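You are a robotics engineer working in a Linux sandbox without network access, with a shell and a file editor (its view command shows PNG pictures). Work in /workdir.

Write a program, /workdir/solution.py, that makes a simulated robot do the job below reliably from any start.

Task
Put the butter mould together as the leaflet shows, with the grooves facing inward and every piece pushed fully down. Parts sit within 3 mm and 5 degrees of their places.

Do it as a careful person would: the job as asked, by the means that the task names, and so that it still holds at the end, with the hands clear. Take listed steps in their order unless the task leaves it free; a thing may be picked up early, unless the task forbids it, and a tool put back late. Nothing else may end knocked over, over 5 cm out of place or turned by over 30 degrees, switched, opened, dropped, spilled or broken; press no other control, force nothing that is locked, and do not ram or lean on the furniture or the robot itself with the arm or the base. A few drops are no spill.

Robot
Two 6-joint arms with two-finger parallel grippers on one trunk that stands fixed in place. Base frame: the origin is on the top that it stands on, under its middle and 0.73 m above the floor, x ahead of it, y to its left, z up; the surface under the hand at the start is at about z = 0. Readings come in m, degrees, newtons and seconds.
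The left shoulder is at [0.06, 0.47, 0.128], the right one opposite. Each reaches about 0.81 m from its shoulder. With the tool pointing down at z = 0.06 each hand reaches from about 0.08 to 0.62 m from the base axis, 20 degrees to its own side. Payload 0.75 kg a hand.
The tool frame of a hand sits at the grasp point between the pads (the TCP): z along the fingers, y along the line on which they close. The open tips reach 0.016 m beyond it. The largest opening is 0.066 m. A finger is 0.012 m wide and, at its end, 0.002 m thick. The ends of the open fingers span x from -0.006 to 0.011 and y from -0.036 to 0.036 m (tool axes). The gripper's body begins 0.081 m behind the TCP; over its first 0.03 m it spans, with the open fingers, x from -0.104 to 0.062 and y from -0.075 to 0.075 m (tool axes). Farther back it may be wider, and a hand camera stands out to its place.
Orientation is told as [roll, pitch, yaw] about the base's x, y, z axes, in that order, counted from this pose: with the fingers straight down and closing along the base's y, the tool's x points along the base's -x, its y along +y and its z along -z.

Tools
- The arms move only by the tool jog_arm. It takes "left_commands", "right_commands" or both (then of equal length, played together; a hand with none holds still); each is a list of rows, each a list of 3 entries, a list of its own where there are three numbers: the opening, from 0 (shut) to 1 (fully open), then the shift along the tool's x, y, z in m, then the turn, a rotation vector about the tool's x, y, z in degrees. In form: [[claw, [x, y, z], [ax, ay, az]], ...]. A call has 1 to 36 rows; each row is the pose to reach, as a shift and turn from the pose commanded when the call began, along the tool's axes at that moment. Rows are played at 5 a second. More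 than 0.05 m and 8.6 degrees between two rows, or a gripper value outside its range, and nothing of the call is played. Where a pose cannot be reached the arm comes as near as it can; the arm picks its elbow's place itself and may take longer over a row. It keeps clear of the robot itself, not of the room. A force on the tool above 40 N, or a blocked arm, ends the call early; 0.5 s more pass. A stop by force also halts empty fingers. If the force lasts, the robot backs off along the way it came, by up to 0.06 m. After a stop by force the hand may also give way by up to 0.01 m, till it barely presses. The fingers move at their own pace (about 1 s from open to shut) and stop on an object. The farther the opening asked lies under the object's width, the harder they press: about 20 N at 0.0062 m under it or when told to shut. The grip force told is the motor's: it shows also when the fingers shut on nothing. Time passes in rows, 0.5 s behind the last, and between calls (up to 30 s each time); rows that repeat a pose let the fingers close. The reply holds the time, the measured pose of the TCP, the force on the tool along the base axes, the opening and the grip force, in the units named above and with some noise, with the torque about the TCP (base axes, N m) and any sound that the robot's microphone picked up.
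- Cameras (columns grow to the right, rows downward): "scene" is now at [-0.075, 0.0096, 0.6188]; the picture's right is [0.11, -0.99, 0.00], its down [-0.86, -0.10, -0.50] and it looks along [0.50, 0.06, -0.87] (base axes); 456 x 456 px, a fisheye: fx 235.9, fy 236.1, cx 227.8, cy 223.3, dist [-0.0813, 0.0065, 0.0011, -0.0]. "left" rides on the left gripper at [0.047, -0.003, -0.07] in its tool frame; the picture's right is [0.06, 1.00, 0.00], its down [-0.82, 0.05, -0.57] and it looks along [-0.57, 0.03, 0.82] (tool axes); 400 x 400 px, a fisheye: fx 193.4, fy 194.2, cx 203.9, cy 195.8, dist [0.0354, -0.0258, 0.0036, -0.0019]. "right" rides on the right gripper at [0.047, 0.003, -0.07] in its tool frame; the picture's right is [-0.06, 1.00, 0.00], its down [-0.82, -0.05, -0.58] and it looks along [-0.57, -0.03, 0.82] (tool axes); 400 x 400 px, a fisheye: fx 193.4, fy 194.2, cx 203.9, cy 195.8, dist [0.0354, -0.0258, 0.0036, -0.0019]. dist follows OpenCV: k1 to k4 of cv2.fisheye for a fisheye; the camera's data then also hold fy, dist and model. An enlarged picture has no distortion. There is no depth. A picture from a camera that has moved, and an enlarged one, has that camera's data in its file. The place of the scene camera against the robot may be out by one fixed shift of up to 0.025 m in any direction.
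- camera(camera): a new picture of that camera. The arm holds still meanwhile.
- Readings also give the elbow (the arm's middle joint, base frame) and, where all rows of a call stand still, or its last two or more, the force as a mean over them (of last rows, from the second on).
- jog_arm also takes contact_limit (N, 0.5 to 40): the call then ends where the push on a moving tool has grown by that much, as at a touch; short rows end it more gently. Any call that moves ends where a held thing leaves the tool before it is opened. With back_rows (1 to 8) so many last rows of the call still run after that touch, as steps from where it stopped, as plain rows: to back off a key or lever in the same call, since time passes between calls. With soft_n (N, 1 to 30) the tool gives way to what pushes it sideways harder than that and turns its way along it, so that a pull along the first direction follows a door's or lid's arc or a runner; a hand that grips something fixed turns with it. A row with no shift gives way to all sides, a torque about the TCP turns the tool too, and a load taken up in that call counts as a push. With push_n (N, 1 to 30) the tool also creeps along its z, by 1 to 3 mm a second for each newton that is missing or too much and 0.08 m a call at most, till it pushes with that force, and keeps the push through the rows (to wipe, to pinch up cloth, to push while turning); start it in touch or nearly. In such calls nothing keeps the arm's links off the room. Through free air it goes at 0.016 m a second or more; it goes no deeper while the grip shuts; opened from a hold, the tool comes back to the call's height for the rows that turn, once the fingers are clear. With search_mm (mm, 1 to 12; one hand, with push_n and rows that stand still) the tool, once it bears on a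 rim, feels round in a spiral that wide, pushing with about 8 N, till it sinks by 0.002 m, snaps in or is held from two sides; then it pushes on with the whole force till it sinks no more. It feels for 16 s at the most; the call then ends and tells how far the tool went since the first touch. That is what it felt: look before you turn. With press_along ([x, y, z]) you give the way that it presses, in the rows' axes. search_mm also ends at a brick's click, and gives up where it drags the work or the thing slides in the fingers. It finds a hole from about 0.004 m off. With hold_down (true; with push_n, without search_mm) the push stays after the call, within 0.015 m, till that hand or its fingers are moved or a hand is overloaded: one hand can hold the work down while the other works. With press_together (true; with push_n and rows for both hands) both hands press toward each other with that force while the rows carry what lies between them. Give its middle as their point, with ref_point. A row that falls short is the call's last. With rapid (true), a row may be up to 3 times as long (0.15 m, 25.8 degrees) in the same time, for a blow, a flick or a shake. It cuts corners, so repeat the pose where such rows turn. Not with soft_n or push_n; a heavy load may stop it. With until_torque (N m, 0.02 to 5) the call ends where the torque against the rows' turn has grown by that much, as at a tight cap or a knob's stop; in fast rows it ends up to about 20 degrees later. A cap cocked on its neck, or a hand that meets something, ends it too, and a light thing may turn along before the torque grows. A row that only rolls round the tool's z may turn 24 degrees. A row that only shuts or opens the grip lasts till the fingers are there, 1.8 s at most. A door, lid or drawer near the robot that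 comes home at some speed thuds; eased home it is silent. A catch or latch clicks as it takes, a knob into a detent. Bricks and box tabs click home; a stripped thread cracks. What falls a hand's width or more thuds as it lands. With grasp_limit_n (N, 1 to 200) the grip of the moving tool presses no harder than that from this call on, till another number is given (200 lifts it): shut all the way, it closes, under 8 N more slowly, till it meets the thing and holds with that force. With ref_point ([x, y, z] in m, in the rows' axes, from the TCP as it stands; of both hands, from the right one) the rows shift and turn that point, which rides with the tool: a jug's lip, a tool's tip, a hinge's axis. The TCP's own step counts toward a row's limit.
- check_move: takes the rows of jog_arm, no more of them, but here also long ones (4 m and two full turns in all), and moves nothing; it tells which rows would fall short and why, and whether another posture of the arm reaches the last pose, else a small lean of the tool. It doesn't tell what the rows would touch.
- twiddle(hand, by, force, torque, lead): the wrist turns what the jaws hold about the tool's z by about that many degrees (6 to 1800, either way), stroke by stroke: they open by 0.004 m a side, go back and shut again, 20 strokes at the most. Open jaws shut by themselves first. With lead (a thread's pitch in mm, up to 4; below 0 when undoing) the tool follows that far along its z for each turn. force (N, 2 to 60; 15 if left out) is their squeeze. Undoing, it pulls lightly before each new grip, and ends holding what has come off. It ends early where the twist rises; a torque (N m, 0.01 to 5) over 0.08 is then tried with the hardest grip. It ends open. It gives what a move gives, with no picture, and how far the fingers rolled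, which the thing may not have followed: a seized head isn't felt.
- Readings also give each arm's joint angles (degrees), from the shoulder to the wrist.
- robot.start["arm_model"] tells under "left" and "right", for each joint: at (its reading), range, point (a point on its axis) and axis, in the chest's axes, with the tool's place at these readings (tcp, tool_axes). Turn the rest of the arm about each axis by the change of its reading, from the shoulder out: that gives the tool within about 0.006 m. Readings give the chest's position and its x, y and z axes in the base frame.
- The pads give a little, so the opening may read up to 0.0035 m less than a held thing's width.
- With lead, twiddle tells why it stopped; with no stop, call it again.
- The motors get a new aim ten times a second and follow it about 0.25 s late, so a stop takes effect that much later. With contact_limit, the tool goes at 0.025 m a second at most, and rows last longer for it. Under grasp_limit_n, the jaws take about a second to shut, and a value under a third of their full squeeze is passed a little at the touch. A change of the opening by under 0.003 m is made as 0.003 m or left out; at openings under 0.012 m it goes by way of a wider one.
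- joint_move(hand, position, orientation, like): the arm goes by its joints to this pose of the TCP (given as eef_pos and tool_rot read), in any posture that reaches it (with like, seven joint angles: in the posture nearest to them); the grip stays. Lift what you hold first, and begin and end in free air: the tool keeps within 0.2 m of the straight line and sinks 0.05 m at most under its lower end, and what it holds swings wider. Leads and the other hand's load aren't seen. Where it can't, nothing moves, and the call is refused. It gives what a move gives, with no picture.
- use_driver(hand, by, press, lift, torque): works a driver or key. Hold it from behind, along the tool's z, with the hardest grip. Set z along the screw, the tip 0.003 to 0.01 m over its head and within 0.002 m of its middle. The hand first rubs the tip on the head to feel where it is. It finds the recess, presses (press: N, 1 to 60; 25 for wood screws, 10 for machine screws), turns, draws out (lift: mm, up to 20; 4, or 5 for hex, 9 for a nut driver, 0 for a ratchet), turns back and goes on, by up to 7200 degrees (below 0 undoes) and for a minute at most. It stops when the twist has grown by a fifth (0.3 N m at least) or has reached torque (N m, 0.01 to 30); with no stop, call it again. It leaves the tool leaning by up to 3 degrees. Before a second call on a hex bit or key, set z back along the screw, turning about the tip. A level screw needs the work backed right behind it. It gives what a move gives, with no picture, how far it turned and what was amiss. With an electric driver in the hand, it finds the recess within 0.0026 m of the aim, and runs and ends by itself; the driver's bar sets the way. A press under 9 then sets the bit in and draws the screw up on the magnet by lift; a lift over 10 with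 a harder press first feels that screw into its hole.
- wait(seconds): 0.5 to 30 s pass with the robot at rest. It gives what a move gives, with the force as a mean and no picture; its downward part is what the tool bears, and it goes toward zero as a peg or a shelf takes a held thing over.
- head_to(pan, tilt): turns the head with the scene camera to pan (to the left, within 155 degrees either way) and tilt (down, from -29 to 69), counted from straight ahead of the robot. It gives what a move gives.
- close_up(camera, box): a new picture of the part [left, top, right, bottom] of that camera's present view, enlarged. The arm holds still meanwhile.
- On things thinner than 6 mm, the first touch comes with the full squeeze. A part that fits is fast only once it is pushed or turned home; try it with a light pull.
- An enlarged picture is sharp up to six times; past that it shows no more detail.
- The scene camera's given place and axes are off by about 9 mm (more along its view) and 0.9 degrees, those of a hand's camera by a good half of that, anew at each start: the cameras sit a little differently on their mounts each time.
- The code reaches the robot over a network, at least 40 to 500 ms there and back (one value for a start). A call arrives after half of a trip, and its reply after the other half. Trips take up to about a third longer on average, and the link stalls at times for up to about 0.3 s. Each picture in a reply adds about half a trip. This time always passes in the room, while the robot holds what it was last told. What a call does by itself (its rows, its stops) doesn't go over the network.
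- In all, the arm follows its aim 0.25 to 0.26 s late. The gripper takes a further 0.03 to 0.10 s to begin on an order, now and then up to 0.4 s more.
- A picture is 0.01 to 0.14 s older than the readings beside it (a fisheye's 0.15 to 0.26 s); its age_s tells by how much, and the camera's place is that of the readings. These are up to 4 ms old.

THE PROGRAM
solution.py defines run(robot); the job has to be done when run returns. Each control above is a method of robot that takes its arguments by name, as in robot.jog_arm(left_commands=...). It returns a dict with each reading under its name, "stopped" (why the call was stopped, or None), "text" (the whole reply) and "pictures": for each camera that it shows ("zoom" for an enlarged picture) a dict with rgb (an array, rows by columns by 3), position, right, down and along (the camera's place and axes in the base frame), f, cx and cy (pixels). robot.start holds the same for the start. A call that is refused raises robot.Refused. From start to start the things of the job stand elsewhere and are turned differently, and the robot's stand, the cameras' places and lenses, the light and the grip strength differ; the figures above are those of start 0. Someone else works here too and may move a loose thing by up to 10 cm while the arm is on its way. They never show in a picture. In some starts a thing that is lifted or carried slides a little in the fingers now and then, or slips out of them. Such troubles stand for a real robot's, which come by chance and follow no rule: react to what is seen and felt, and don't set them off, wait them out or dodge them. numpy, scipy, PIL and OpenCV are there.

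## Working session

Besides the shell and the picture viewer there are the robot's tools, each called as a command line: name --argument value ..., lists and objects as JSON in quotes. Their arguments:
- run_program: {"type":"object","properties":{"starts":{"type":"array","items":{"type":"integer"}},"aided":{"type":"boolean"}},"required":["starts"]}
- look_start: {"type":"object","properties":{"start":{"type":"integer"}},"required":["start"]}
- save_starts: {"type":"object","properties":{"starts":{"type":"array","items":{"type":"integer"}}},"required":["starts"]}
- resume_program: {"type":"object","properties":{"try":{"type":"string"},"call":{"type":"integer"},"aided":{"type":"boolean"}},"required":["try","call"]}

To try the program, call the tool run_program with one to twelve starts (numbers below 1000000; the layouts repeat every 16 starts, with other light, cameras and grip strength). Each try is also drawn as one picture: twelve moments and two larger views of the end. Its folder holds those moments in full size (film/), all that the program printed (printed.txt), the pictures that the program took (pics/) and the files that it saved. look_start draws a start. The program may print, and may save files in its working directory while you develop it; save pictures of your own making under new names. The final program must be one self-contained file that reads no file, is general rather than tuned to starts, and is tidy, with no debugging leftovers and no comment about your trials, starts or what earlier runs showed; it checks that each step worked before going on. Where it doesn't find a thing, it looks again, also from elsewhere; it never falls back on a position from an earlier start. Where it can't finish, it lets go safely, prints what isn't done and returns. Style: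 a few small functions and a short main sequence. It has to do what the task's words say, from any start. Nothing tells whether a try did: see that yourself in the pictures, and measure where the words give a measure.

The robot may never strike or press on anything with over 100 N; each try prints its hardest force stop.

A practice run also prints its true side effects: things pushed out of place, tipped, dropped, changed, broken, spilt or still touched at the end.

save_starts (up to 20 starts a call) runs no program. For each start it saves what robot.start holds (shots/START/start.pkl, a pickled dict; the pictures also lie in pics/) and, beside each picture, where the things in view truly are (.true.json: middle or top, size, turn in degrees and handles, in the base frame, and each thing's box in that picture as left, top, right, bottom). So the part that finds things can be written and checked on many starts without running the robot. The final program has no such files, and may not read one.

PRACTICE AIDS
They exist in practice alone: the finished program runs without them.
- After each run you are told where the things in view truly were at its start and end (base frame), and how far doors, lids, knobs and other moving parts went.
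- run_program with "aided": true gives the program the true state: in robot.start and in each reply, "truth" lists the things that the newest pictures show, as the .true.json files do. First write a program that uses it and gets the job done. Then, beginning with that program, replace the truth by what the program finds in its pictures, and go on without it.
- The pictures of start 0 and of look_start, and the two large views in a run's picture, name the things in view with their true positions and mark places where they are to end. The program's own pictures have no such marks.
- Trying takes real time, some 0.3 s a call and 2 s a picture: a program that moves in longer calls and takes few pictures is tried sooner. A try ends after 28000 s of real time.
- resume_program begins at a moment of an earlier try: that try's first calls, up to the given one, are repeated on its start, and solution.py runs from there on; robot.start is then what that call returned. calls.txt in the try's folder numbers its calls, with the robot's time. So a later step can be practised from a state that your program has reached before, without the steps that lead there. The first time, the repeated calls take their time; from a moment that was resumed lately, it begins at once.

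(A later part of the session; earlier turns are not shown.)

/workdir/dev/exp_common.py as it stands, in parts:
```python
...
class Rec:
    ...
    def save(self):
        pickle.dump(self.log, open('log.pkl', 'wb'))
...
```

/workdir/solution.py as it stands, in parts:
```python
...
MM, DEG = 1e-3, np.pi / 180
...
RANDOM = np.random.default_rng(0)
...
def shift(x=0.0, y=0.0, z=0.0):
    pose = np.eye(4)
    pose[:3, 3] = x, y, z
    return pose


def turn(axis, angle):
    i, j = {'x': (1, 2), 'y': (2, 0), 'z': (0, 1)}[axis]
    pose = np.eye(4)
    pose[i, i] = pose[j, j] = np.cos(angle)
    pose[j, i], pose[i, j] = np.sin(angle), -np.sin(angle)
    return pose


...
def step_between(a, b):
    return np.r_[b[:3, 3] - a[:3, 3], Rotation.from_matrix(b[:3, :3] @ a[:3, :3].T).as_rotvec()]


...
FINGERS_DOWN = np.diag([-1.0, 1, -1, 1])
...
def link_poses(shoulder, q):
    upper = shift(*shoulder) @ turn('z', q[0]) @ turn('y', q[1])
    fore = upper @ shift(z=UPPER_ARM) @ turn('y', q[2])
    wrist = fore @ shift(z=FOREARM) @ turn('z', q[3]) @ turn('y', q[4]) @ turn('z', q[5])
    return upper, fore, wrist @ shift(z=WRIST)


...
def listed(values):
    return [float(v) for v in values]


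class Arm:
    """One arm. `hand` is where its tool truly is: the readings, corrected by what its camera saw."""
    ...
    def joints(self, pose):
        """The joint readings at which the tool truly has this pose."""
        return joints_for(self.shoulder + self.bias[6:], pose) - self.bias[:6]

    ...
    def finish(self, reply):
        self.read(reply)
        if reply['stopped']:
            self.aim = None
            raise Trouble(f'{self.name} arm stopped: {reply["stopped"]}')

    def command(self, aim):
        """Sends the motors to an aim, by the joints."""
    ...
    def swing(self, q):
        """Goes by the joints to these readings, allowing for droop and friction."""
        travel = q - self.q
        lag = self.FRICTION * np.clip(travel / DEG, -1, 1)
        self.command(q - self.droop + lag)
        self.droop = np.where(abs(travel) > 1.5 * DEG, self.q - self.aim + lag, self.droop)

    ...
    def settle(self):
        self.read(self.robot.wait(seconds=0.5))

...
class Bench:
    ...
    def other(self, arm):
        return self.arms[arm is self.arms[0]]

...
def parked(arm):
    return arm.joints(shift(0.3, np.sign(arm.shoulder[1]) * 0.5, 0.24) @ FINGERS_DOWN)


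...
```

```bash
cd /workdir; ls start0 start0/pics shots/0 shots/0/pics; cat runs/013_start1/printed.txt | cut -c1-220
```

```text
shots/0:
pics
start.pkl

shots/0/pics:
000_left.json
000_left.png
000_left.true.json
000_right.json
000_right.png
000_right.true.json
000_scene.json
000_scene.png
000_scene.true.json

start0:
pics

start0/pics:
000_left.json
000_left.png
000_right.json
000_right.png
000_scene.json
000_scene.png
calibrate 0.7581888246628131 [-15.89 -14.08  -1.46   2.47   0.88  -2.82]
calibrate 0.902706656912948 [-31.49 -14.55   2.5    2.61   1.98  -4.54]
long board left 0.12 tilt 0 [0.23 0.06 0.02]
    look 29: left r 195/0.81 l 248/0.84 l 72/0.97 e 51/0.88 e 15/1.00
  pick 0.8387096774193549 [-9.67  1.6  14.3   0.34 -0.51 -0.24]
   arrive 0 [ 0.07 -0.4  -0.35 -0.09 -0.08  0.31] 0.45
    look 33: left r 165/0.84 l 141/0.94 l 73/0.99 e 18/0.89 e 17/1.00
  pick 0.9432624113475178 [-0.13 -0.4  -0.09 -0.14 -0.37  0.31]
    look 36: left r 125/0.91 l 129/0.97 l 34/0.97
  at grasp [-0.8  -0.69  0.9  -0.35 -0.22  0.39]
  closed 0.0131 33.1 [-1.28 -0.36  0.43 -0.21 -0.04  0.29]
  lifted 0.992 [-1.71 -2.96  1.1   2.92  0.3  -0.1 ]
    look 49: left b 238/0.94 l 128/0.91 | right b 858/0.72 l 299/0.47 | scene b 534/0.81 l 239/0.74
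  hover [ -0.76 -15.8   15.55  -0.84   0.87   0.05] [ 0.78 15.88 17.21]
   arrive 0 [-1.04 -0.3  -0.22  0.14  0.11 -0.08] 2.15
   arrive 1 [ 0.76 -0.17 -1.05  0.03  0.12 -0.18] 1.63
   arrive 2 [-0.31  0.16 -0.94 -0.05 -0.12  0.33] 1.32
   arrive 3 [-0.01  0.05  1.07 -0.06 -0.19 -0.27] 1.13
    look 62: left b 176/0.99 l 128/0.93 | right b 783/0.84 l 386/0.55 | scene b 308/0.88 l 242/0.93
  hover [-0.29  0.68  0.64 -1.45 -0.18  0.22] [0.32 1.08 1.13]
   arrive 0 [-0.01 -0.84 -0.05 -0.24  0.22  0.15] 1.83
   arrive 1 [-0.34  0.27 -1.01  0.06 -0.09  0.06] 0.61
    look 71: left b 172/1.00 l 128/0.95 | right b 783/0.93 l 389/0.93 | scene b 333/0.83 l 243/0.77
  hover [ 1.07  0.83 -1.43  0.79 -0.21  0.04] [1.08 0.9  1.9 ]
   arrive 0 [ 0.18  0.38 -0.27  0.23  0.06  0.18] 1.03
   arrive 1 [ 0.06 -0.22  0.72  0.12 -0.03 -0.22] 0.82
    look 80: left b 174/0.99 l 128/0.95 | right b 833/0.92 l 387/0.88 | scene b 329/0.83 l 240/0.78
  hover [-0.13 -0.11  0.04  0.01 -0.05 -0.24] [0.16 0.52 0.13]
  down [ 0.07  0.27  6.02  0.01  0.05 -0.24] [0.6, -0.3, 2.1]
  down [-0.23  0.28 -0.16  0.01  0.15 -0.14] [1.9, -0.6, 11.0]
    look 87: left b 153/0.95 l 130/0.94 | right b 759/0.86 l 297/0.87 | scene b 295/0.95 l 199/0.85
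  seat [-0.27  0.37  0.22 -0.33 -0.02 -0.48] [0.33 1.22 0.29]
    look 94: left b 221/1.00 l 142/0.96 p 59/0.56 y 133/0.79 | right b 756/0.88 r 156/0.83 l 322/0.89 | scene b 396/0.83 r 18/0.67 l 231/0.60 y 9/1.00
    look 99: left b 219/0.99 l 142/0.96 p 46/0.54 y 128/0.80 | right b 759/0.88 r 157/0.80 l 321/0.96 | scene b 399/0.84 r 21/0.62 l 191/0.74 y 8/1.00
  released [-0.56 -0.38 -0.    0.    0.   -0.2 ]
long board left 0.14 tilt 0 [0.3  0.06 0.02]
    look 105: left r 275/0.83 l 261/0.85 e 30/0.93 e 64/0.91
  pick 0.8467432950191571 [-9.5   1.5  13.03  0.43 -0.36 -0.43]
   arrive 0 [ 0.1  -0.01 -0.07 -0.03  0.11  0.33] 0.3
    look 109: left r 234/0.77 l 148/0.95 e 70/0.94
  pick 0.9459459459459459 [ 0.17 -0.22 -0.08 -0.13  0.11  0.26]
    look 112: left r 166/0.80 l 132/0.97 e 32/1.00
  at grasp [-0.5  -1.61  0.44 -0.01  0.12  0.28]
  closed 0.0131 32.5 [-0.3  -2.    0.53  0.09 -0.07  0.29]
  lifted 0.9603174603174603 [-3.47 -1.58  1.13  1.65  0.32 -0.23]
    look 123: left b 80/0.88 l 112/0.92 l 127/0.91 | right b 666/0.93 l 33/0.91 l 244/0.95 | scene b 627/0.78 l 249/0.96 l 387/0.92
  hover [ 5.62  4.09 17.69 -1.51  0.27 -0.27] [ 5.65  4.58 18.36]
   arrive 0 [ 1.94  0.78 -3.87  0.1   0.07  0.14] 3.54
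   arrive 1 [-0.16 -0.26  4.35 -0.1  -0.04  0.04] 2.26
   arrive 2 [-0.07 -0.36  1.03 -0.09 -0.15  0.14] 0.76
    look 134: left b 76/0.97 l 60/0.90 l 128/0.84 | right b 492/0.83 l 45/0.69 l 265/0.33 | scene b 482/0.76 l 249/0.96 l 387/0.88
  hover [-0.7   0.58 -1.67  0.19  1.06  0.79] [0.83 1.99 3.57]
   arrive 0 [ 0.06  0.31 -2.16  0.23  0.24  0.27] 1.31
   arrive 1 [-0.23  0.02 -0.08  0.03 -0.05 -0.21] 0.97
    look 143: left b 73/0.97 l 63/0.92 l 128/0.91 | right b 587/0.82 l 40/0.78 l 258/0.36 | scene b 474/0.74 l 249/0.96 l 387/0.94
  hover [ 0.46 -0.68 -0.3   0.16 -0.23 -0.37] [0.51 1.34 0.72]
   arrive 0 [-0.08  0.42 -0.19 -0.01 -0.29  0.24] 1.01
   arrive 1 [ 0.47 -0.11  2.51 -0.23  0.13  0.12] 1.47
   arrive 2 [-0.02 -0.28  1.12 -0.03  0.03 -0.08] 0.58
    look 154: left b 73/0.99 l 62/0.92 l 128/0.91 | right b 534/0.81 l 40/0.85 l 258/0.37 | scene b 472/0.74 l 249/0.96 l 390/0.93
  hover [ 0.32 -0.67 -0.46 -0.2  -0.28 -0.1 ] [0.33 0.85 0.99]
   arrive 0 [ 0.44  0.2   0.04 -0.08 -0.01  0.21] 1.38
   arrive 1 [ 0.45  0.21 -0.07 -0.08 -0.2  -0.29] 1.86
   arrive 2 [-0.18 -0.47 -0.06 -0.07 -0.02  0.31] 1.16
    look 165: left b 76/0.91 l 63/0.94 l 132/0.92 | right b 478/0.77 l 61/0.89 l 264/0.58 | scene b 469/0.74 l 249/0.96 l 355/0.94
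  hover [ 1.16 -0.62 -5.7  -0.55 -1.11 -0.21] [1.2  0.99 7.74]
   arrive 0 [-0.39  0.37 -1.11  0.    0.34 -0.38] 2.34
   arrive 1 [-0.18 -0.82  0.2   0.21 -0.28 -0.36] 1.2
   arrive 2 [0.03 0.36 0.81 0.11 0.11 0.23] 0.84
    look 176: left b 78/0.95 l 64/0.94 l 132/0.93 | right b 497/0.81 l 42/0.81 l 268/0.31 | scene b 478/0.75 l 249/0.96 l 387/0.93
  hover [-0.72 -0.42 -0.55 -0.03  0.39  0.45] [0.79 1.22 1.25]
   arrive 0 [-0.11  0.42 -2.27  0.08 -0.05 -0.05] 1.22
   arrive 1 [-0.23 -0.28  1.03 -0.02  0.05  0.05] 0.62
    look 185: left b 78/0.95 l 69/0.94 l 132/0.92 | right b 588/0.79 l 40/0.82 l 264/0.44 | scene b 484/0.75 l 249/0.96 l 388/0.91
  hover [ 0.35 -0.21  0.45 -0.02  0.41  0.25] [0.38 0.65 1.19]
  down [1.54 0.13 6.57 0.08 0.21 0.24] [1.2, -1.3, 3.3]
  down [ 2.47  0.91  3.01  0.38 -0.29  0.24] [2.3, -2.1, 12.9]
    look 192: left b 79/0.96 l 54/0.85 l 130/0.96 | right b 338/0.88 l 83/0.72 l 207/0.31 | scene b 483/0.73 l 249/0.96 l 339/0.97
  seat [ 3.7   0.74  4.44  0.96 -2.27 -0.14] [3.79 1.03 8.59]
    look 198: left b 75/0.99 l 56/0.95 l 130/0.95 | right b 481/0.70 l 44/0.75 l 264/0.60 | scene b 479/0.73 l 249/0.96 l 401/0.96
  hover [-1.28 -0.95 -4.04 -0.45 -1.3  -0.13] [1.33 1.18 6.42]
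   arrive 0 [-0.06 -0.49  1.47 -0.38 -0.3   0.08] 1.44
   arrive 1 [ 0.23  0.02  0.04  0.21  0.24 -0.41] 1.24
   arrive 2 [ 0.04  0.42 -1.46  0.21  0.23 -0.01] 1.05
    look 209: left b 76/0.96 l 54/0.96 l 131/0.92 | right b 485/0.66 l 41/0.85 l 265/0.64 | scene b 474/0.73 l 249/0.96 l 389/0.86
  hover [-0.55 -0.24 -1.97 -0.44  0.16  0.25] [0.58 0.69 2.3 ]
  down [-0.25 -0.14  5.46 -0.33  0.06  0.34] [1.5, 0.0, 1.8]
  down [ 0.25 -0.06  0.52 -0.34 -0.04  0.33] [1.0, -2.4, 11.8]
    look 216: left b 74/0.93 l 34/0.91 l 131/0.92 | right b 407/0.78 l 81/0.84 l 217/0.45 | scene b 485/0.73 l 249/0.97 l 306/0.89
  seat [ 0.07 -0.76 -0.35 -1.03  0.43  0.53] [0.15 1.69 1.24]
    look 223: left b 103/0.89 r 212/0.43 l 66/0.95 l 138/0.98 | right b 406/0.81 r 124/0.69 l 158/0.74 l 243/0.87 y 46/1.00 | scene b 465/0.86 r 99/0.81 l 249/0.96 l 300/0.94 y 203/0.82
    look 228: left b 102/0.92 r 216/0.44 l 68/0.87 l 140/0.98 | right b 405/0.91 r 125/0.78 l 166/0.90 l 243/0.95 y 49/0.98 | scene b 480/0.85 r 99/0.81 l 249/0.96 l 302/0.92 y 200/0.82
  released [ 0.29 -1.1   0.   -0.   -0.01  0.1 ]
end board left 0.11 tilt 0 [0.26 0.12 0.03]
    look 234: left r 315/0.64 e 81/0.91
  pick 0.9135802469135802 [-3.28 -0.23 14.5  -0.67  0.95  0.12]
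   arrive 0 [0.37 0.42 0.47 0.02 0.05 0.14] 0.51
    look 238: left r 281/0.75 e 79/0.75
  pick 0.7468354430379747 [ 1.5  -3.14  1.78  1.34  0.07  0.04]
   arrive 0 [ 0.1   0.3  -0.24 -0.01 -0.02 -0.09] 0.28
    look 243: left r 185/0.85 e 79/0.86
  at grasp [-1.41  0.41 -1.95 -0.08  0.11  0.03]
  closed 0.0088 32.5 [-1.31  0.31 -2.16 -0.08  0.11  0.03]
  lifted 0.9620253164556962 [ 2.34 -1.42 -3.69  1.39 -0.81 -0.12]
    look 256: left b 336/0.67 l 149/0.76 l 203/0.90 e 79/0.95 | right b 216/0.50 l 225/0.32 l 220/0.36 e 115/0.18 | scene b 406/0.86 l 221/0.98 l 196/0.76 e 46/0.91
  hover [ 2.45 -1.37 18.55 -1.5  -0.91 -0.4 ] [ 2.49  1.58 19.18]
   arrive 0 [ 0.75 -1.12  0.91 -0.31 -0.34  0.04] 2.3
   arrive 1 [-0.16  0.36 -0.24  0.2   0.08 -0.44] 1.19
   arrive 2 [-0.02 -0.45 -0.47  0.09  0.06 -0.05] 0.68
    look 267: left b 266/0.83 l 83/0.88 l 187/0.93 e 79/0.86 | right b 187/0.56 l 179/0.31 l 162/0.58 e 111/0.26 | scene b 428/0.91 l 180/0.98 l 151/0.81 e 26/0.65
  hover [ 2.09 -0.08 -0.48  0.47 -1.05 -0.08] [2.11 0.13 1.09]
   arrive 0 [-0.28  0.41 -0.09 -0.06  0.29  0.13] 0.84
    look 274: left b 198/0.85 l 96/0.81 l 190/0.89 e 79/0.84 | right b 209/0.72 l 140/0.72 l 160/0.60 e 122/0.40 | scene b 399/0.91 l 208/0.97 l 135/0.90 e 36/0.78
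  hover [-5.95  0.22 -3.54  0.3   3.4  -0.13] [6.02 0.29 5.43]
   arrive 0 [ 0.34 -0.49  0.11  0.04 -0.22  0.06] 0.86
    look 281: left b 241/0.91 l 75/0.77 l 189/0.92 e 79/0.87 | right b 187/0.95 l 154/0.90 l 131/0.95 e 120/0.95 | scene b 402/0.88 l 182/0.97 l 112/0.84 e 32/0.81
  hover [ 2.58 -0.38  1.07 -0.74 -0.66 -0.5 ] [2.63 0.65 1.49]
   arrive 0 [0.17 0.28 0.62 0.06 0.02 0.02] 0.57
    look 288: left b 286/0.94 l 75/0.79 l 122/0.87 e 79/0.92 | right b 187/0.94 l 132/0.94 l 133/0.93 e 120/0.93 | scene b 402/0.92 l 177/0.97 l 108/0.97 e 23/0.65
  hover [-0.2   0.26  0.13 -0.08  0.12  0.15] [0.21 0.34 0.2 ]
  down [-0.94  0.24 43.88 -0.19  0.12  0.21] [0.7, -0.1, 2.8]
  down [-1.02  0.14 31.22 -0.19  0.13  0.17] [0.4, 0.2, 1.5]
  down [-0.81  0.   18.37 -0.1   0.15  0.13] [0.2, -0.4, 2.8]
  down [-1.1  -0.07  6.39 -0.2   0.16  0.1 ] [0.3, -0.8, 2.2]
  down [-0.96 -0.17 -0.24 -0.21  0.07  0.08] [0.8, 0.1, 11.5]
    look 298: left b 138/0.93 l 25/0.76 l 98/0.94 e 72/0.92 | right b 149/0.98 l 101/0.93 l 132/0.95 e 25/0.84 | scene b 349/0.82 l 154/0.98 l 48/0.94
  seat [-1.01  0.08  0.67  1.14  1.34 -0.07] [1.02 0.11 1.51]
    look 305: left b 215/0.87 l 77/0.83 l 110/0.95 e 71/0.90 | right b 151/0.53 r 436/0.84 l 143/0.80 l 148/0.71 e 61/0.84 e 164/0.94 | scene b 368/0.86 r 12/0.08 l 160/0.87 l 48/0.83 e 12/1.00
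    look 310: left b 198/0.84 r 4/0.25 l 79/0.78 l 112/0.96 e 69/0.91 | right b 153/0.62 r 437/0.82 l 143/0.87 l 149/0.87 e 60/0.87 e 164/0.95 | scene b 369/0.86 r 10/0.10 l 160/0.88 l 50/0.86 e 13/1.00
  released [-1.24 -0.37  0.   -0.    0.   -0.26]
end board left 0.28 tilt 0 [0.26 0.   0.03]
    look 316: left r 538/0.81 e 80/0.93
  pick 0.925 [ 0.23  0.19 16.08 -0.29 -0.   -0.71]
   arrive 0 [-0.43 -0.4   0.3   0.    0.11  0.17] 0.47
    look 320: left r 513/0.80 e 80/0.95
  pick 0.95 [-0.66 -0.04 -0.49  0.08  0.13  0.32]
    look 323: left r 427/0.81 e 79/0.91
  at grasp [-0.44 -0.3  -1.47  0.05  0.29  0.12]
  closed 0.0088 33.0 [-1.27 -0.69 -2.99 -0.18  0.29  0.21]
  lifted 0.9113924050632911 [ 0.09 -1.67 -2.78  1.83 -0.09 -0.07]
    look 336: left b 196/0.93 l 47/0.94 l 176/0.99 e 17/0.94 e 79/0.85 | right b 341/0.80 l 217/0.91 l 187/0.93 e 115/1.00 | scene b 403/0.78 l 248/0.97 l 152/0.98 e 91/0.95
  hover [ 1.15 -2.77 22.16 -2.21 -0.6   1.32] [ 1.27  3.5  22.67]
   arrive 0 [-0.38  0.82 -1.94  0.36  0.21  0.22] 2.09
   arrive 1 [ 2.12  0.94 -2.66  0.37 -0.19  0.22] 3.86
   arrive 2 [-1.63 -0.83 -0.38  0.06  0.2   0.02] 3.0
   arrive 3 [-0.99 -0.06 -1.67  0.16  0.03 -0.48] 1.75
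   arrive 4 [-0.02 -0.39  0.9  -0.14  0.11 -0.08] 0.9
    look 351: left b 186/0.98 l 23/0.83 l 171/0.98 e 79/0.89 | right b 390/0.83 l 177/0.88 l 150/0.89 e 113/0.98 | scene b 417/0.84 l 193/0.97 l 152/0.96 e 92/0.97
  hover [-0.31 -1.1   0.73 -0.51  0.4   0.12] [0.32 1.17 0.99]
   arrive 0 [-0.43  0.02  0.5  -0.1  -0.01  0.03] 0.7
    look 358: left b 187/0.97 l 23/0.83 l 173/0.97 e 80/0.81 | right b 391/0.85 l 168/0.89 l 152/0.89 e 113/0.97 | scene b 414/0.81 l 168/0.98 l 147/0.96 e 92/0.97
  hover [-0.73 -0.32  0.24 -0.3  -0.01 -0.04] [0.73 0.34 0.27]
  down [-0.64 -0.74 44.89 -0.5  -0.11 -0.05] [1.8, -0.2, 2.4]
  down [-0.91 -0.39 33.05 -0.5  -0.12  0.03] [1.2, -0.4, 2.8]
  down [-1.29 -0.12 21.   -0.5  -0.11  0.01] [1.5, -1.5, 2.7]
  down [-0.9  -0.08  9.24 -0.5  -0.11 -0.  ] [1.4, -0.2, 2.4]
  down [-1.12 -0.49  0.18 -0.5  -0.1  -0.01] [1.7, -3.0, 12.4]
  down [-0.95 -0.85  0.15 -0.8  -0.21 -0.02] [1.4, -1.5, 13.5]
    look 369: left b 77/1.00 l 25/0.84 l 156/0.97 e 74/0.81 | right b 278/0.94 l 140/0.91 l 144/0.92 e 61/0.90 | scene b 341/0.87 l 138/0.97 l 8/0.75 e 60/1.00
  seat [-0.22  0.15  0.47  0.42 -0.91 -0.31] [0.25 0.32 1.01]
    look 376: left b 144/0.98 l 78/0.77 l 170/0.91 y 60/0.67 e 73/0.99 | right b 285/0.90 r 354/0.51 l 190/0.87 l 175/0.89 e 78/0.97 | scene b 339/0.89 r 31/0.23 l 143/0.95 l 21/0.95 e 74/1.00
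    look 381: left b 143/0.99 l 63/0.92 l 170/0.90 y 60/0.72 e 75/0.97 | right b 284/0.90 r 362/0.52 l 192/0.93 l 178/0.88 e 79/0.97 | scene b 337/0.91 r 35/0.26 l 141/0.95 l 23/0.96 e 75/1.00
  released [-0.78  0.02  0.   -0.   -0.   -0.36]
yoke right 0.42 tilt 0 [ 0.26 -0.02  0.05]
    look 387: right b 31/0.35 y 112/0.52
  pick 0.5178571428571429 [ 0.23 -6.1  12.98 -2.53  0.   -0.67]
   arrive 0 [ 1.78  5.61 10.83  1.72 -0.96  0.27] 8.38
   arrive 1 [ 0.34  2.98 11.1   0.94 -0.5   0.09] 7.72
   arrive 2 [ 0.89  3.87 11.19  1.18 -0.94  0.28] 8.02
   arrive 3 [ 1.07  3.86 11.1   1.2  -1.15  0.18] 7.99
   arrive 4 [ 1.27  4.05 10.93  1.46 -1.06  0.17] 7.96
   arrive 5 [ 0.81  2.15 11.49  0.9  -0.83  0.29] 7.88
    look 401: right b 38/0.47 y 111/0.50
  pick 0.4954954954954955 [ 1.26 -2.74 12.95 -0.94 -2.56  0.12]
   arrive 0 [ 3.65  1.7  11.22  1.49 -1.01 -0.42] 8.1
   arrive 1 [ 4.29  3.32 10.48  1.37 -1.28 -0.12] 8.02
  [stopped] 407 stopped (right hand): the force on the tool passed its limit at 43 N (the readings are from after the stop); the commanded pose is now the measured one time_s: 339.9
left_eef_pos: [0.279, 0.5045, 0.2375]
left_tool_rot: [0.1, -2.9, 3.0]
left_force: [0.3, -0.1, 0.1]
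left_wrist_torque: [0.01, 0.01, -0.05]
left_opening: 0.0227
left_grip_force: 0.1
left_j
Traceback (most recent call last):
  File "solution.py", line 1108, in run
    _run(rb)
    ~~~~^^^^
  File "solution.py", line 1070, in run
    install(bench, parts)
    ~~~~~~~^^^^^^^^^^^^^^
  File "solution.py", line 1056, in install
    pick(bench, arm, part, grasp)
    ~~~~^^^^^^^^^^^^^^^^^^^^^^^^^
  File "solution.py", line 968, in pick
    arm.arrive(above, lambda: norm(step_between(above, arm.hand.pose) / spread(1.5, 1.2)))
    ~~~~~~~~~~^^^^^^^^^^^^^^^^^^^^^^^^^^^^^^^^^^^^^^^^^^^^^^^^^^^^^^^^^^^^^^^^^^^^^^^^^^^^
  File "solution.py", line 553, in arrive
    self.command(aim)
    ~~~~~~~~~~~~^^^^^
  File "solution.py", line 517, in command
    self.finish(reply)
    ~~~~~~~~~~~^^^^^^^
  File "solution.py", line 503, in finish
    raise Trouble(f'{self.name} arm stopped: {reply["stopped"]}')
<run_path>.Trouble: right arm stopped: stopped (right hand): the force on the tool passed its limit at 43 N (the readings are from after the stop); the commanded pose is now the measured one

real 379 s, cpu 26 s, calls 408
```

```bash
cd /workdir; python -c "
from PIL import Image
import numpy as np
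ims=[np.array(Image.open(f'runs/013_start10/look_{n}.jpg')) for n in ('138','149','160')]
Image.fromarray(np.vstack(ims)).save('/tmp/a.png')"
```

```text
(no output)
```

View /tmp/a.png

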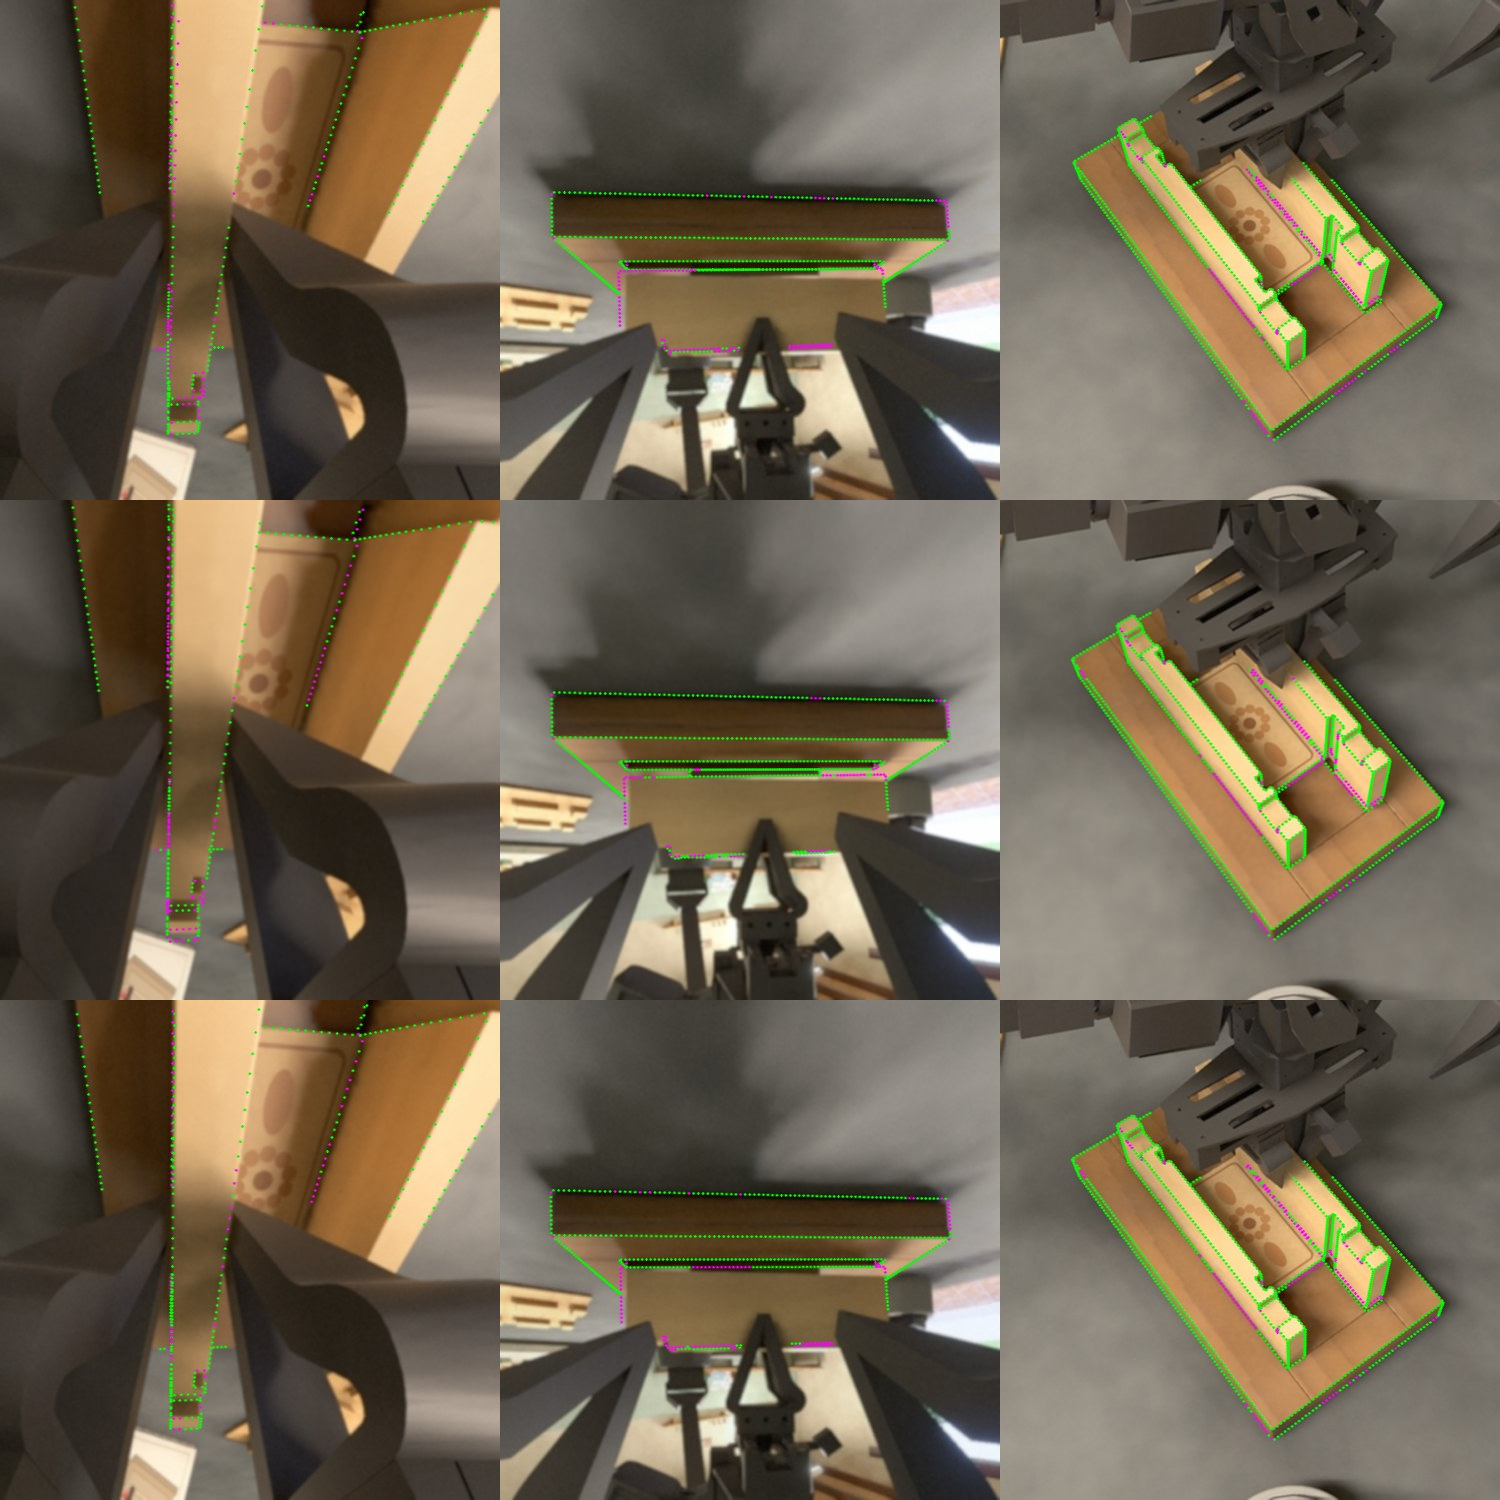

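```bash
cd /workdir; ls runs dev; for r in runs/00[5-9]* runs/010*; do echo $r $(wc -l < $r/calls.txt); done; cat runs/008*/solution.py | head -70
```

```text
dev:
a3.pkl
a3.py
a3b.py
a4.py
a5.py
build.sh
exp1.py
exp2.py
exp3.py
exp4.py
exp5.py
exp6.py
exp7.py
exp8.py
exp_common.py
geo.py
lib.py
m1.pkl
m1.py
m2.pkl
m2.py
m3.pkl
m3.py
m4.py
s1.py
s2.py
s3.py
s4.py
t1.py
t2.py
t3.py
t4.py
t5.py
t6.py
t6b.py
t7.py
t8.py
t9.py
tl.py

runs:
002_start3
003_start3
004_start3
005_start3
006_start3
007_start3
008_start3
009_start3
010_start3
011_start0
011_start1
011_start2
011_start3
011_start4
011_start5
011_start6
011_start7
012_start10
012_start11
012_start12
012_start13
012_start14
012_start15
012_start8
012_start9
013_start1
013_start10
013_start11
013_start12
runs/005_start3 129
runs/006_start3 141
runs/007_start3 333
runs/008_start3 127
runs/009_start3 164
runs/010_start3 80
import numpy as np, pickle, time
from scipy.spatial.transform import Rotation as Rot
R0 = np.diag([-1., 1., -1.])
def rpy2R(rpy): return Rot.from_euler('xyz', rpy, degrees=True).as_matrix() @ R0
def R2rpy(R): return Rot.from_matrix(R @ R0).as_euler('xyz', degrees=True)
class Rec:
    def __init__(self, robot):
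        self.robot = robot; self.log = [('start', {}, robot.start, 0)]; self.start = robot.start; self.Refused = robot.Refused
    def __getattr__(self, name):
        def call(**kw):
            t = time.time()
            r = getattr(self.robot, name)(**kw)
            self.log.append((name, kw, r, time.time() - t))
            return r
        return call
    def save(self):
        pickle.dump(self.log, open('log.pkl', 'wb'))
def project(pic, P):
    d = np.atleast_2d(P) - pic['position']
    x, y, z = d @ pic['right'], d @ pic['down'], d @ pic['along']
    if 'dist' in pic:
        r = np.hypot(x, y) + 1e-12; th = np.arctan2(r, z); k = pic['dist']
        td = th * (1 + k[0]*th**2 + k[1]*th**4 + k[2]*th**6 + k[3]*th**8)
        return np.c_[pic['cx'] + pic['f']*td*x/r, pic['cy'] + pic['fy']*td*y/r]
    return np.c_[pic['cx'] + pic['f']*x/z, pic['cy'] + pic['f']*y/z]
def look(rb, h, target, az, tilt, dist, half, up=12):
    """camera looks toward azimuth az; tool tilted forward by tilt"""
    R = Rot.from_euler('z', az, degrees=True).as_matrix() @ Rot.from_euler('y', -tilt, degrees=True).as_matrix() @ R0
    a = np.radians(35 - up)
    ray = R @ np.array([-np.sin(a), 0, np.cos(a)])
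    pos = np.array(target) - ray * dist - R @ np.array([0.047, 0, -0.07])
    try:
        r = rb.joint_move(hand=h, position=[float(v) for v in pos], orientation=[float(v) for v in R2rpy(R)])
    except rb.Refused as e:
        print('refused', h, target, az, tilt, str(e)[:100]); return
    rb.wait(seconds=0.6)
    pic = rb.camera(camera=h)['pictures'][h]
    u, v = project(pic, target)[0]
    rb.close_up(camera=h, box=[int(max(0, u-half)), int(max(0, v-half)), int(min(399, u+half)), int(min(399, v+half))])
    print('ok', h, target, az, tilt, pos.round(3), len(rb.log))
def tw(v):
    T=np.eye(4); T[:3,:3]=Rot.from_rotvec(v[3:]).as_matrix(); T[:3,3]=v[:3]; return T
def delta(A,B):
    return np.r_[B[:3,3]-A[:3,3], Rot.from_matrix(B[:3,:3]@A[:3,:3].T).as_rotvec()]
J6=[0,1,3,4,5,6]
class Kin:
    def __init__(s,start,h):
        m=start['arm_model'][h]; C=np.array(start['chest position'])
        s.q0=np.radians(m['at'])[J6]; s.p=np.array(m['point'])[J6]+C; s.a=np.array(m['axis'])[J6]; s.a/=np.linalg.norm(s.a,axis=1)[:,None]
        s.T=np.eye(4); s.T[:3,:3]=Rot.from_matrix(np.array(m['tool_axes']).T).as_matrix(); s.T[:3,3]=m['tcp']+C
    def fk(s,q,jac=False):
        T=np.eye(4); A=[];P=[]
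        for a,p,d in zip(s.a,s.p,q-s.q0):
            A.append(T[:3,:3]@a); P.append(T[:3,:3]@p+T[:3,3])
            E=tw(np.r_[0,0,0,a*d]); E[:3,3]=p-E[:3,:3]@p; T=T@E
        T=T@s.T
        if not jac: return T
        A=np.array(A); return T,np.r_[np.cross(A,T[:3,3]-np.array(P)).T,A.T]
    def ik(s,T,q):
        for i in range(20):
            F,J=s.fk(q,True); q=q+np.linalg.lstsq(J,delta(F,T),rcond=1e-4)[0]
        return q
def mk(pos,rpy):
    T=np.eye(4); T[:3,:3]=rpy2R(rpy); T[:3,3]=pos; return T
def row(A,B,g):
    D=np.linalg.inv(A)@B
    return [g,[float(v) for v in D[:3,3]],[float(v) for v in np.degrees(Rot.from_matrix(D[:3,:3]).as_rotvec())]]
def run(robot):
    rb = Rec(robot)
    try:
```

```bash
cd /workdir; cat > dev/exp.sh <<'EOF'
#!/bin/bash
cd /workdir
cat src/[a-y]_*.py $1 src/z_debug.py > solution.py
python -m py_compile solution.py && wc -l solution.py
EOF
chmod +x dev/exp.sh
cat > dev/exp9.py <<'EOF'

def run(robot):
    arm = Arm(robot, 'left'); other = Arm(robot, 'right')
    other.swing(parked(other)); arm.swing(parked(arm))
    out = {}
    def jogto(aims, rest=0):
        start = link_poses(arm.shoulder, arm.aim)[2]
        rows = []
        for a in aims:
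            st = step_between(start, link_poses(arm.shoulder, a)[2])
            rows.append([1.0, listed(st[:3] @ start[:3, :3]), listed(st[3:] @ start[:3, :3] / DEG)])
        arm.aim = aims[-1]
        arm.finish(robot.jog_arm(left_commands=rows + rows[-1:] * rest))
    for pi, pose in enumerate([shift(0.26, 0.03, 0.16) @ turn('z', -0.5) @ FINGERS_DOWN, shift(0.33, 0.3, 0.16) @ turn('z', 0.7) @ FINGERS_DOWN]):
        q = arm.joints(pose)
        away = arm.joints(shift(z=12 * MM) @ pose) - q
        away = np.where(away < -0.02 * DEG, -1, 1) * np.maximum(abs(away), 2 * arm.FRICTION + 0.5 * DEG)
        aim = q - DEG * np.array([0, 0.75, 0.55, 0, 0, 0]) - arm.FRICTION * np.sign(away)
        print('pose', pi, 'away', away / DEG)
        arm.command(aim + away)
        for mode in ('jm', 'jm+jog3', 'jm+jog10', 'jog+jog10'):
            res = []
            for k in range(8):
                d = RANDOM.normal(size=6) * 0.15 * DEG * (k > 2)
                if mode == 'jog+jog10':
                    jogto([aim + d + away] * 3 + [aim + d + away * s for s in np.linspace(1, 0, 11)[1:]])
                else:
                    arm.command(aim + d + away)
                    if mode == 'jm': arm.command(aim + d)
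                    else: jogto([aim + d + away * s for s in np.linspace(1, 0, 4 if mode == 'jm+jog3' else 11)[1:]])
                q1 = arm.q; arm.settle()
                res.append(np.r_[(arm.q - aim - d) / DEG, (arm.q - q1) / DEG])
            print(mode); print(np.array(res))
        print('creep')
        res = []
        for k in range(1, 13):
            jogto([aim + d - away * 0.08 * k]); res.append((arm.q - arm.aim) / DEG)
        print(np.array(res))
EOF
dev/exp.sh dev/exp9.py
```

```text
1151 solution.py
```

run_program --starts '[1,10]'

```text
start 1: the program ran to its end; ended at 256 s after 204 calls; force stops 0; side effects: none; picture: runs/014_start1/film.png
truly, at the start (base frame, m): mould base middle [0.264, 0.068, 0.017], turned -89.0 degrees; long mould board middle [0.334, 0.365, 0.036], turned -64.0 degrees; end board middle [0.414, 0.337, 0.032], turned -64.0 degrees; mould yoke middle [0.425, -0.076, 0.026], turned 62.0 degrees; long mould board middle [0.28, 0.338, 0.036], turned -64.0 degrees; end board middle [0.362, 0.445, 0.032], turned -64.0 degrees; mould yoke middle [0.19, -0.112, 0.026], turned -92.0 degrees; butter presser middle [0.302, -0.224, 0.025], turned 41.0 degrees; draining rack middle [0.334, 0.364, 0.008], turned -64.0 degrees; leaflet middle [0.605, 0.038, 0.133], turned -92.0 degrees
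truly, at the end (base frame, m): mould base middle [0.264, 0.068, 0.017], turned -89.0 degrees; long mould board middle [0.334, 0.365, 0.036], turned -64.0 degrees; end board middle [0.414, 0.337, 0.032], turned -64.0 degrees; mould yoke middle [0.425, -0.076, 0.026], turned 62.0 degrees; long mould board middle [0.28, 0.338, 0.036], turned -64.0 degrees; end board middle [0.362, 0.445, 0.032], turned -64.0 degrees; mould yoke middle [0.19, -0.112, 0.026], turned -92.0 degrees; butter presser middle [0.302, -0.224, 0.025], turned 41.0 degrees; draining rack middle [0.334, 0.364, 0.008], turned -64.0 degrees; leaflet middle [0.605, 0.038, 0.133], turned -92.0 degrees
-0.06  0.02]
 [ 0.15  0.21  0.25  0.04 -0.05  0.21 -0.01  0.13  0.09 -0.26 -0.04 -0.05]
 [ 0.31  0.28  0.1   0.04  0.11  0.14  0.07  0.03  0.13 -0.1  -0.12  0.09]]
jm+jog3
[[ 0.21  0.05  0.4   0.12 -0.2   0.01 -0.01 -0.01  0.05  0.   -0.04 -0.01]
 [ 0.08  0.19 -0.07  0.28  0.29 -0.16 -0.01 -0.01  0.05  0.   -0.04 -0.01]
 [ 0.24  0.25  0.16  0.01  0.19  0.06  0.03  0.13  0.02 -0.07 -0.02  0.04]
 [ 0.43  0.25  0.19  0.08  0.07  0.68 -0.03  0.06 -0.01  0.03  0.04 -0.04]
 [ 0.32  0.07  0.12 -0.18  0.24  0.32  0.04 -0.    0.04 -0.1  -0.01  0.06]
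 [ 0.33  0.23  0.07  0.02  0.15  0.61 -0.03  0.05 -0.02  0.03  0.06 -0.04]
 [ 0.26  0.33  0.13  0.23  0.03  0.24 -0.07 -0.    0.18  0.   -0.18 -0.07]
 [ 0.14  0.21  0.25  0.17  0.04  0.13 -0.01 -0.    0.06  0.   -0.06 -0.01]]
jm+jog10
[[ 0.39  0.2   0.17  0.02 -0.09  0.31 -0.01 -0.01  0.05  0.   -0.04 -0.01]
 [ 0.11  0.17  0.17  0.24 -0.02 -0.02 -0.02  0.    0.04  0.   -0.04 -0.02]
 [ 0.33  0.16  0.11  0.15  0.09  0.22 -0.05  0.04  0.06  0.03  0.   -0.06]
 [ 0.25  0.22  0.17  0.15 -0.04  0.17 -0.01  0.01  0.09  0.   -0.1  -0.01]
 [ 0.21  0.25  0.11  0.09  0.03  0.44 -0.06 -0.01  0.09 -0.   -0.08  0.04]
 [ 0.23  0.06  0.22  0.1   0.01 -0.03 -0.04  0.04 -0.    0.03  0.06 -0.05]
 [ 0.27  0.31 -0.    0.26  0.18  0.43 -0.02  0.    0.04  0.   -0.04 -0.02]
 [ 0.33  0.21  0.14 -0.08 -0.05  0.48 -0.02 -0.02  0.06  0.   -0.04 -0.02]]
jog+jog10
[[ 0.3   0.2   0.06  0.18  0.19  0.29 -0.03  0.05 -0.02  0.03  0.06 -0.04]
 [ 0.35  0.29  0.14  0.05 -0.05  0.36 -0.01 -0.01  0.05  0.   -0.04 -0.01]
 [ 0.33  0.15  0.25  0.15 -0.05  0.32 -0.02 -0.01  0.09  0.   -0.08 -0.02]
 [ 0.15  0.27  0.42 -0.06  0.07  0.25 -0.1   0.31  0.02 -0.1   0.34 -0.08]
 [ 0.19  0.09  0.24  0.2   0.02  0.11 -0.01 -0.01  0.05 -0.   -0.04 -0.01]
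 [ 0.29  0.16  0.15  0.22  0.14  0.31 -0.01 -0.01  0.05  0.   -0.04 -0.01]
 [ 0.2   0.22  0.1   0.2   0.07  0.2  -0.01 -0.01  0.05  0.   -0.04 -0.01]
 [ 0.21  0.09  0.17  0.21  0.05  0.35 -0.02 -0.01  0.09  0.   -0.08 -0.02]]
creep
[[ 0.24  0.04  0.28  0.17 -0.05  0.3 ]
 [ 0.26  0.13  0.16  0.13 -0.05  0.35]
 [ 0.34  0.01  0.16  0.15 -0.08  0.44]
 [ 0.25 -0.07  0.42  0.17 -0.11  0.45]
 [ 0.18 -0.09  0.32  0.2  -0.15  0.39]
 [-0.04  0.21  0.36  0.18 -0.12  0.1 ]
 [ 0.08  0.08  0.31  0.01 -0.04  0.28]
 [ 0.13  0.06  0.21  0.17 -0.01  0.29]
 [ 0.2   0.11  0.23  0.22 -0.15  0.38]
 [ 0.21 -0.    0.26  0.28 -0.12  0.38]
 [ 0.08  0.37  0.21  0.15 -0.04 -0.19]
 [ 0.21  0.44  0.02  0.04  0.15 -0.02]]
real 163 s, cpu 0 s, calls 205

start 10: the program ran to its end; ended at 260 s after 204 calls; force stops 0; side effects: none; picture: runs/014_start10/film.png
truly, at the start (base frame, m): mould base middle [0.236, 0.034, 0.017], turned 37.0 degrees; long mould board middle [0.406, 0.369, 0.036], turned -88.0 degrees; end board middle [0.469, 0.311, 0.032], turned -88.0 degrees; mould yoke middle [0.246, -0.196, 0.026], turned -83.0 degrees; long mould board middle [0.346, 0.366, 0.036], turned -88.0 degrees; end board middle [0.464, 0.431, 0.032], turned -88.0 degrees; mould yoke middle [0.444, 0.035, 0.026], turned 155.0 degrees; butter presser middle [0.535, -0.281, 0.025], turned -92.0 degrees; draining rack middle [0.406, 0.369, 0.008], turned -88.0 degrees; leaflet middle [0.625, 0.042, 0.133], turned -91.0 degrees
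truly, at the end (base frame, m): mould base middle [0.236, 0.034, 0.017], turned 37.0 degrees; long mould board middle [0.406, 0.369, 0.036], turned -88.0 degrees; end board middle [0.469, 0.311, 0.032], turned -88.0 degrees; mould yoke middle [0.246, -0.196, 0.026], turned -83.0 degrees; long mould board middle [0.346, 0.366, 0.036], turned -88.0 degrees; end board middle [0.464, 0.431, 0.032], turned -88.0 degrees; mould yoke middle [0.444, 0.035, 0.026], turned 155.0 degrees; butter presser middle [0.535, -0.281, 0.025], turned -92.0 degrees; draining rack middle [0.406, 0.369, 0.008], turned -88.0 degrees; leaflet middle [0.625, 0.042, 0.133], turned -91.0 degrees
-0.09 -0.05]
 [ 0.41  0.29 -0.09  0.04  0.22  0.26 -0.04  0.03  0.07  0.   -0.1  -0.04]
 [ 0.42  0.28  0.01  0.    0.12  0.66 -0.05  0.14 -0.05 -0.07  0.04 -0.03]]
jm+jog3
[[ 0.24  0.22  0.02 -0.02  0.27  0.37 -0.01  0.04  0.04 -0.1  -0.04  0.02]
 [ 0.32  0.13  0.06  0.24  0.13  0.49 -0.02  0.05  0.03 -0.1  -0.04  0.  ]
 [ 0.31  0.1   0.2   0.15 -0.27  0.5  -0.02  0.03  0.05  0.   -0.08 -0.02]
 [ 0.33  0.22  0.13  0.02 -0.03  0.49 -0.04 -0.02  0.1   0.   -0.08 -0.04]
 [ 0.29  0.12  0.11  0.15 -0.11  0.31  0.05  0.02  0.04 -0.1  -0.03  0.07]
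 [ 0.14  0.    0.3   0.38 -0.07  0.24 -0.   -0.03  0.07  0.   -0.04 -0.  ]
 [ 0.28  0.33  0.03 -0.1   0.13  0.54 -0.11  0.05  0.12  0.03 -0.08 -0.12]
 [ 0.3   0.02  0.22  0.17 -0.06  0.4  -0.01 -0.    0.06  0.   -0.06 -0.01]]
jm+jog10
[[ 0.17  0.19  0.15 -0.15  0.1   0.13  0.02 -0.    0.06 -0.1  -0.03  0.04]
 [ 0.11  0.31  0.16  0.04  0.23  0.02 -0.03  0.1   0.07 -0.13  0.08  0.01]
 [ 0.31  0.17  0.06 -0.05  0.19  0.35 -0.02 -0.02  0.08  0.   -0.06 -0.02]
 [ 0.15  0.01  0.3   0.38 -0.25  0.12 -0.01 -0.    0.06  0.   -0.06 -0.01]
 [ 0.11  0.18  0.15 -0.17 -0.07  0.29 -0.01  0.02  0.04 -0.1  -0.03  0.01]
 [ 0.16  0.05  0.16  0.39 -0.    0.33 -0.03  0.05 -0.02  0.03  0.06 -0.04]
 [ 0.2   0.06  0.15  0.3   0.06  0.15  0.04 -0.    0.04 -0.1  -0.01  0.06]
 [ 0.13  0.13  0.22  0.35 -0.09  0.07 -0.05  0.04  0.13  0.06  0.02 -0.07]]
jog+jog10
[[ 0.36  0.17  0.01 -0.08  0.13  0.3  -0.03  0.05 -0.02  0.03  0.06 -0.04]
 [ 0.23  0.07  0.33 -0.18 -0.06  0.1   0.01  0.08  0.11 -0.07 -0.06  0.03]
 [ 0.16  0.03  0.29  0.38 -0.25 -0.01  0.04 -0.    0.04 -0.1  -0.01  0.06]
 [ 0.18  0.03  0.32  0.38 -0.26  0.07 -0.03 -0.03  0.11  0.   -0.08 -0.03]
 [ 0.18  0.13  0.21 -0.13 -0.01 -0.01  0.03  0.11  0.06 -0.07 -0.04  0.05]
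 [ 0.08  0.16  0.15  0.49 -0.05 -0.07 -0.01 -0.01  0.05  0.   -0.04 -0.01]
 [ 0.24  0.18  0.02 -0.13  0.18  0.12 -0.03  0.06  0.01  0.03  0.02 -0.04]
 [ 0.16 -0.02  0.29  0.37 -0.12  0.06 -0.03  0.06 -0.01  0.03  0.04 -0.04]]
creep
[[ 0.24 -0.01  0.26 -0.19 -0.08  0.09]
 [ 0.28  0.04  0.19 -0.1  -0.02  0.12]
 [ 0.36  0.1   0.11 -0.04 -0.08  0.21]
 [ 0.41  0.19  0.08 -0.02  0.03  0.26]
 [ 0.29  0.23 -0.11  0.06  0.21  0.03]
 [ 0.26  0.13  0.09  0.15  0.13  0.  ]
 [ 0.19  0.1   0.13  0.18 -0.03 -0.06]
 [ 0.17  0.12  0.06  0.24 -0.05 -0.08]
 [ 0.08  0.14  0.08  0.29 -0.15 -0.17]
 [ 0.15  0.41 -0.06  0.07  0.15 -0.02]
 [ 0.22  0.3  -0.16  0.13  0.3   0.05]
 [ 0.28  0.18 -0.01  0.18  0.2   0.11]]
real 163 s, cpu 0 s, calls 205
```

```bash
cd /workdir; python -c "
from PIL import Image
import numpy as np
ims=[np.array(Image.open(f'runs/013_start1/look_{n}.jpg')) for n in ('387','401','238')]
a=np.hstack(ims)
b=[np.array(Image.open(f'runs/013_start1/look_{n}.jpg')) for n in ('154','267')]
Image.fromarray(np.vstack([a]+b)).save('/tmp/a.png')"
```

```text
(no output)
```

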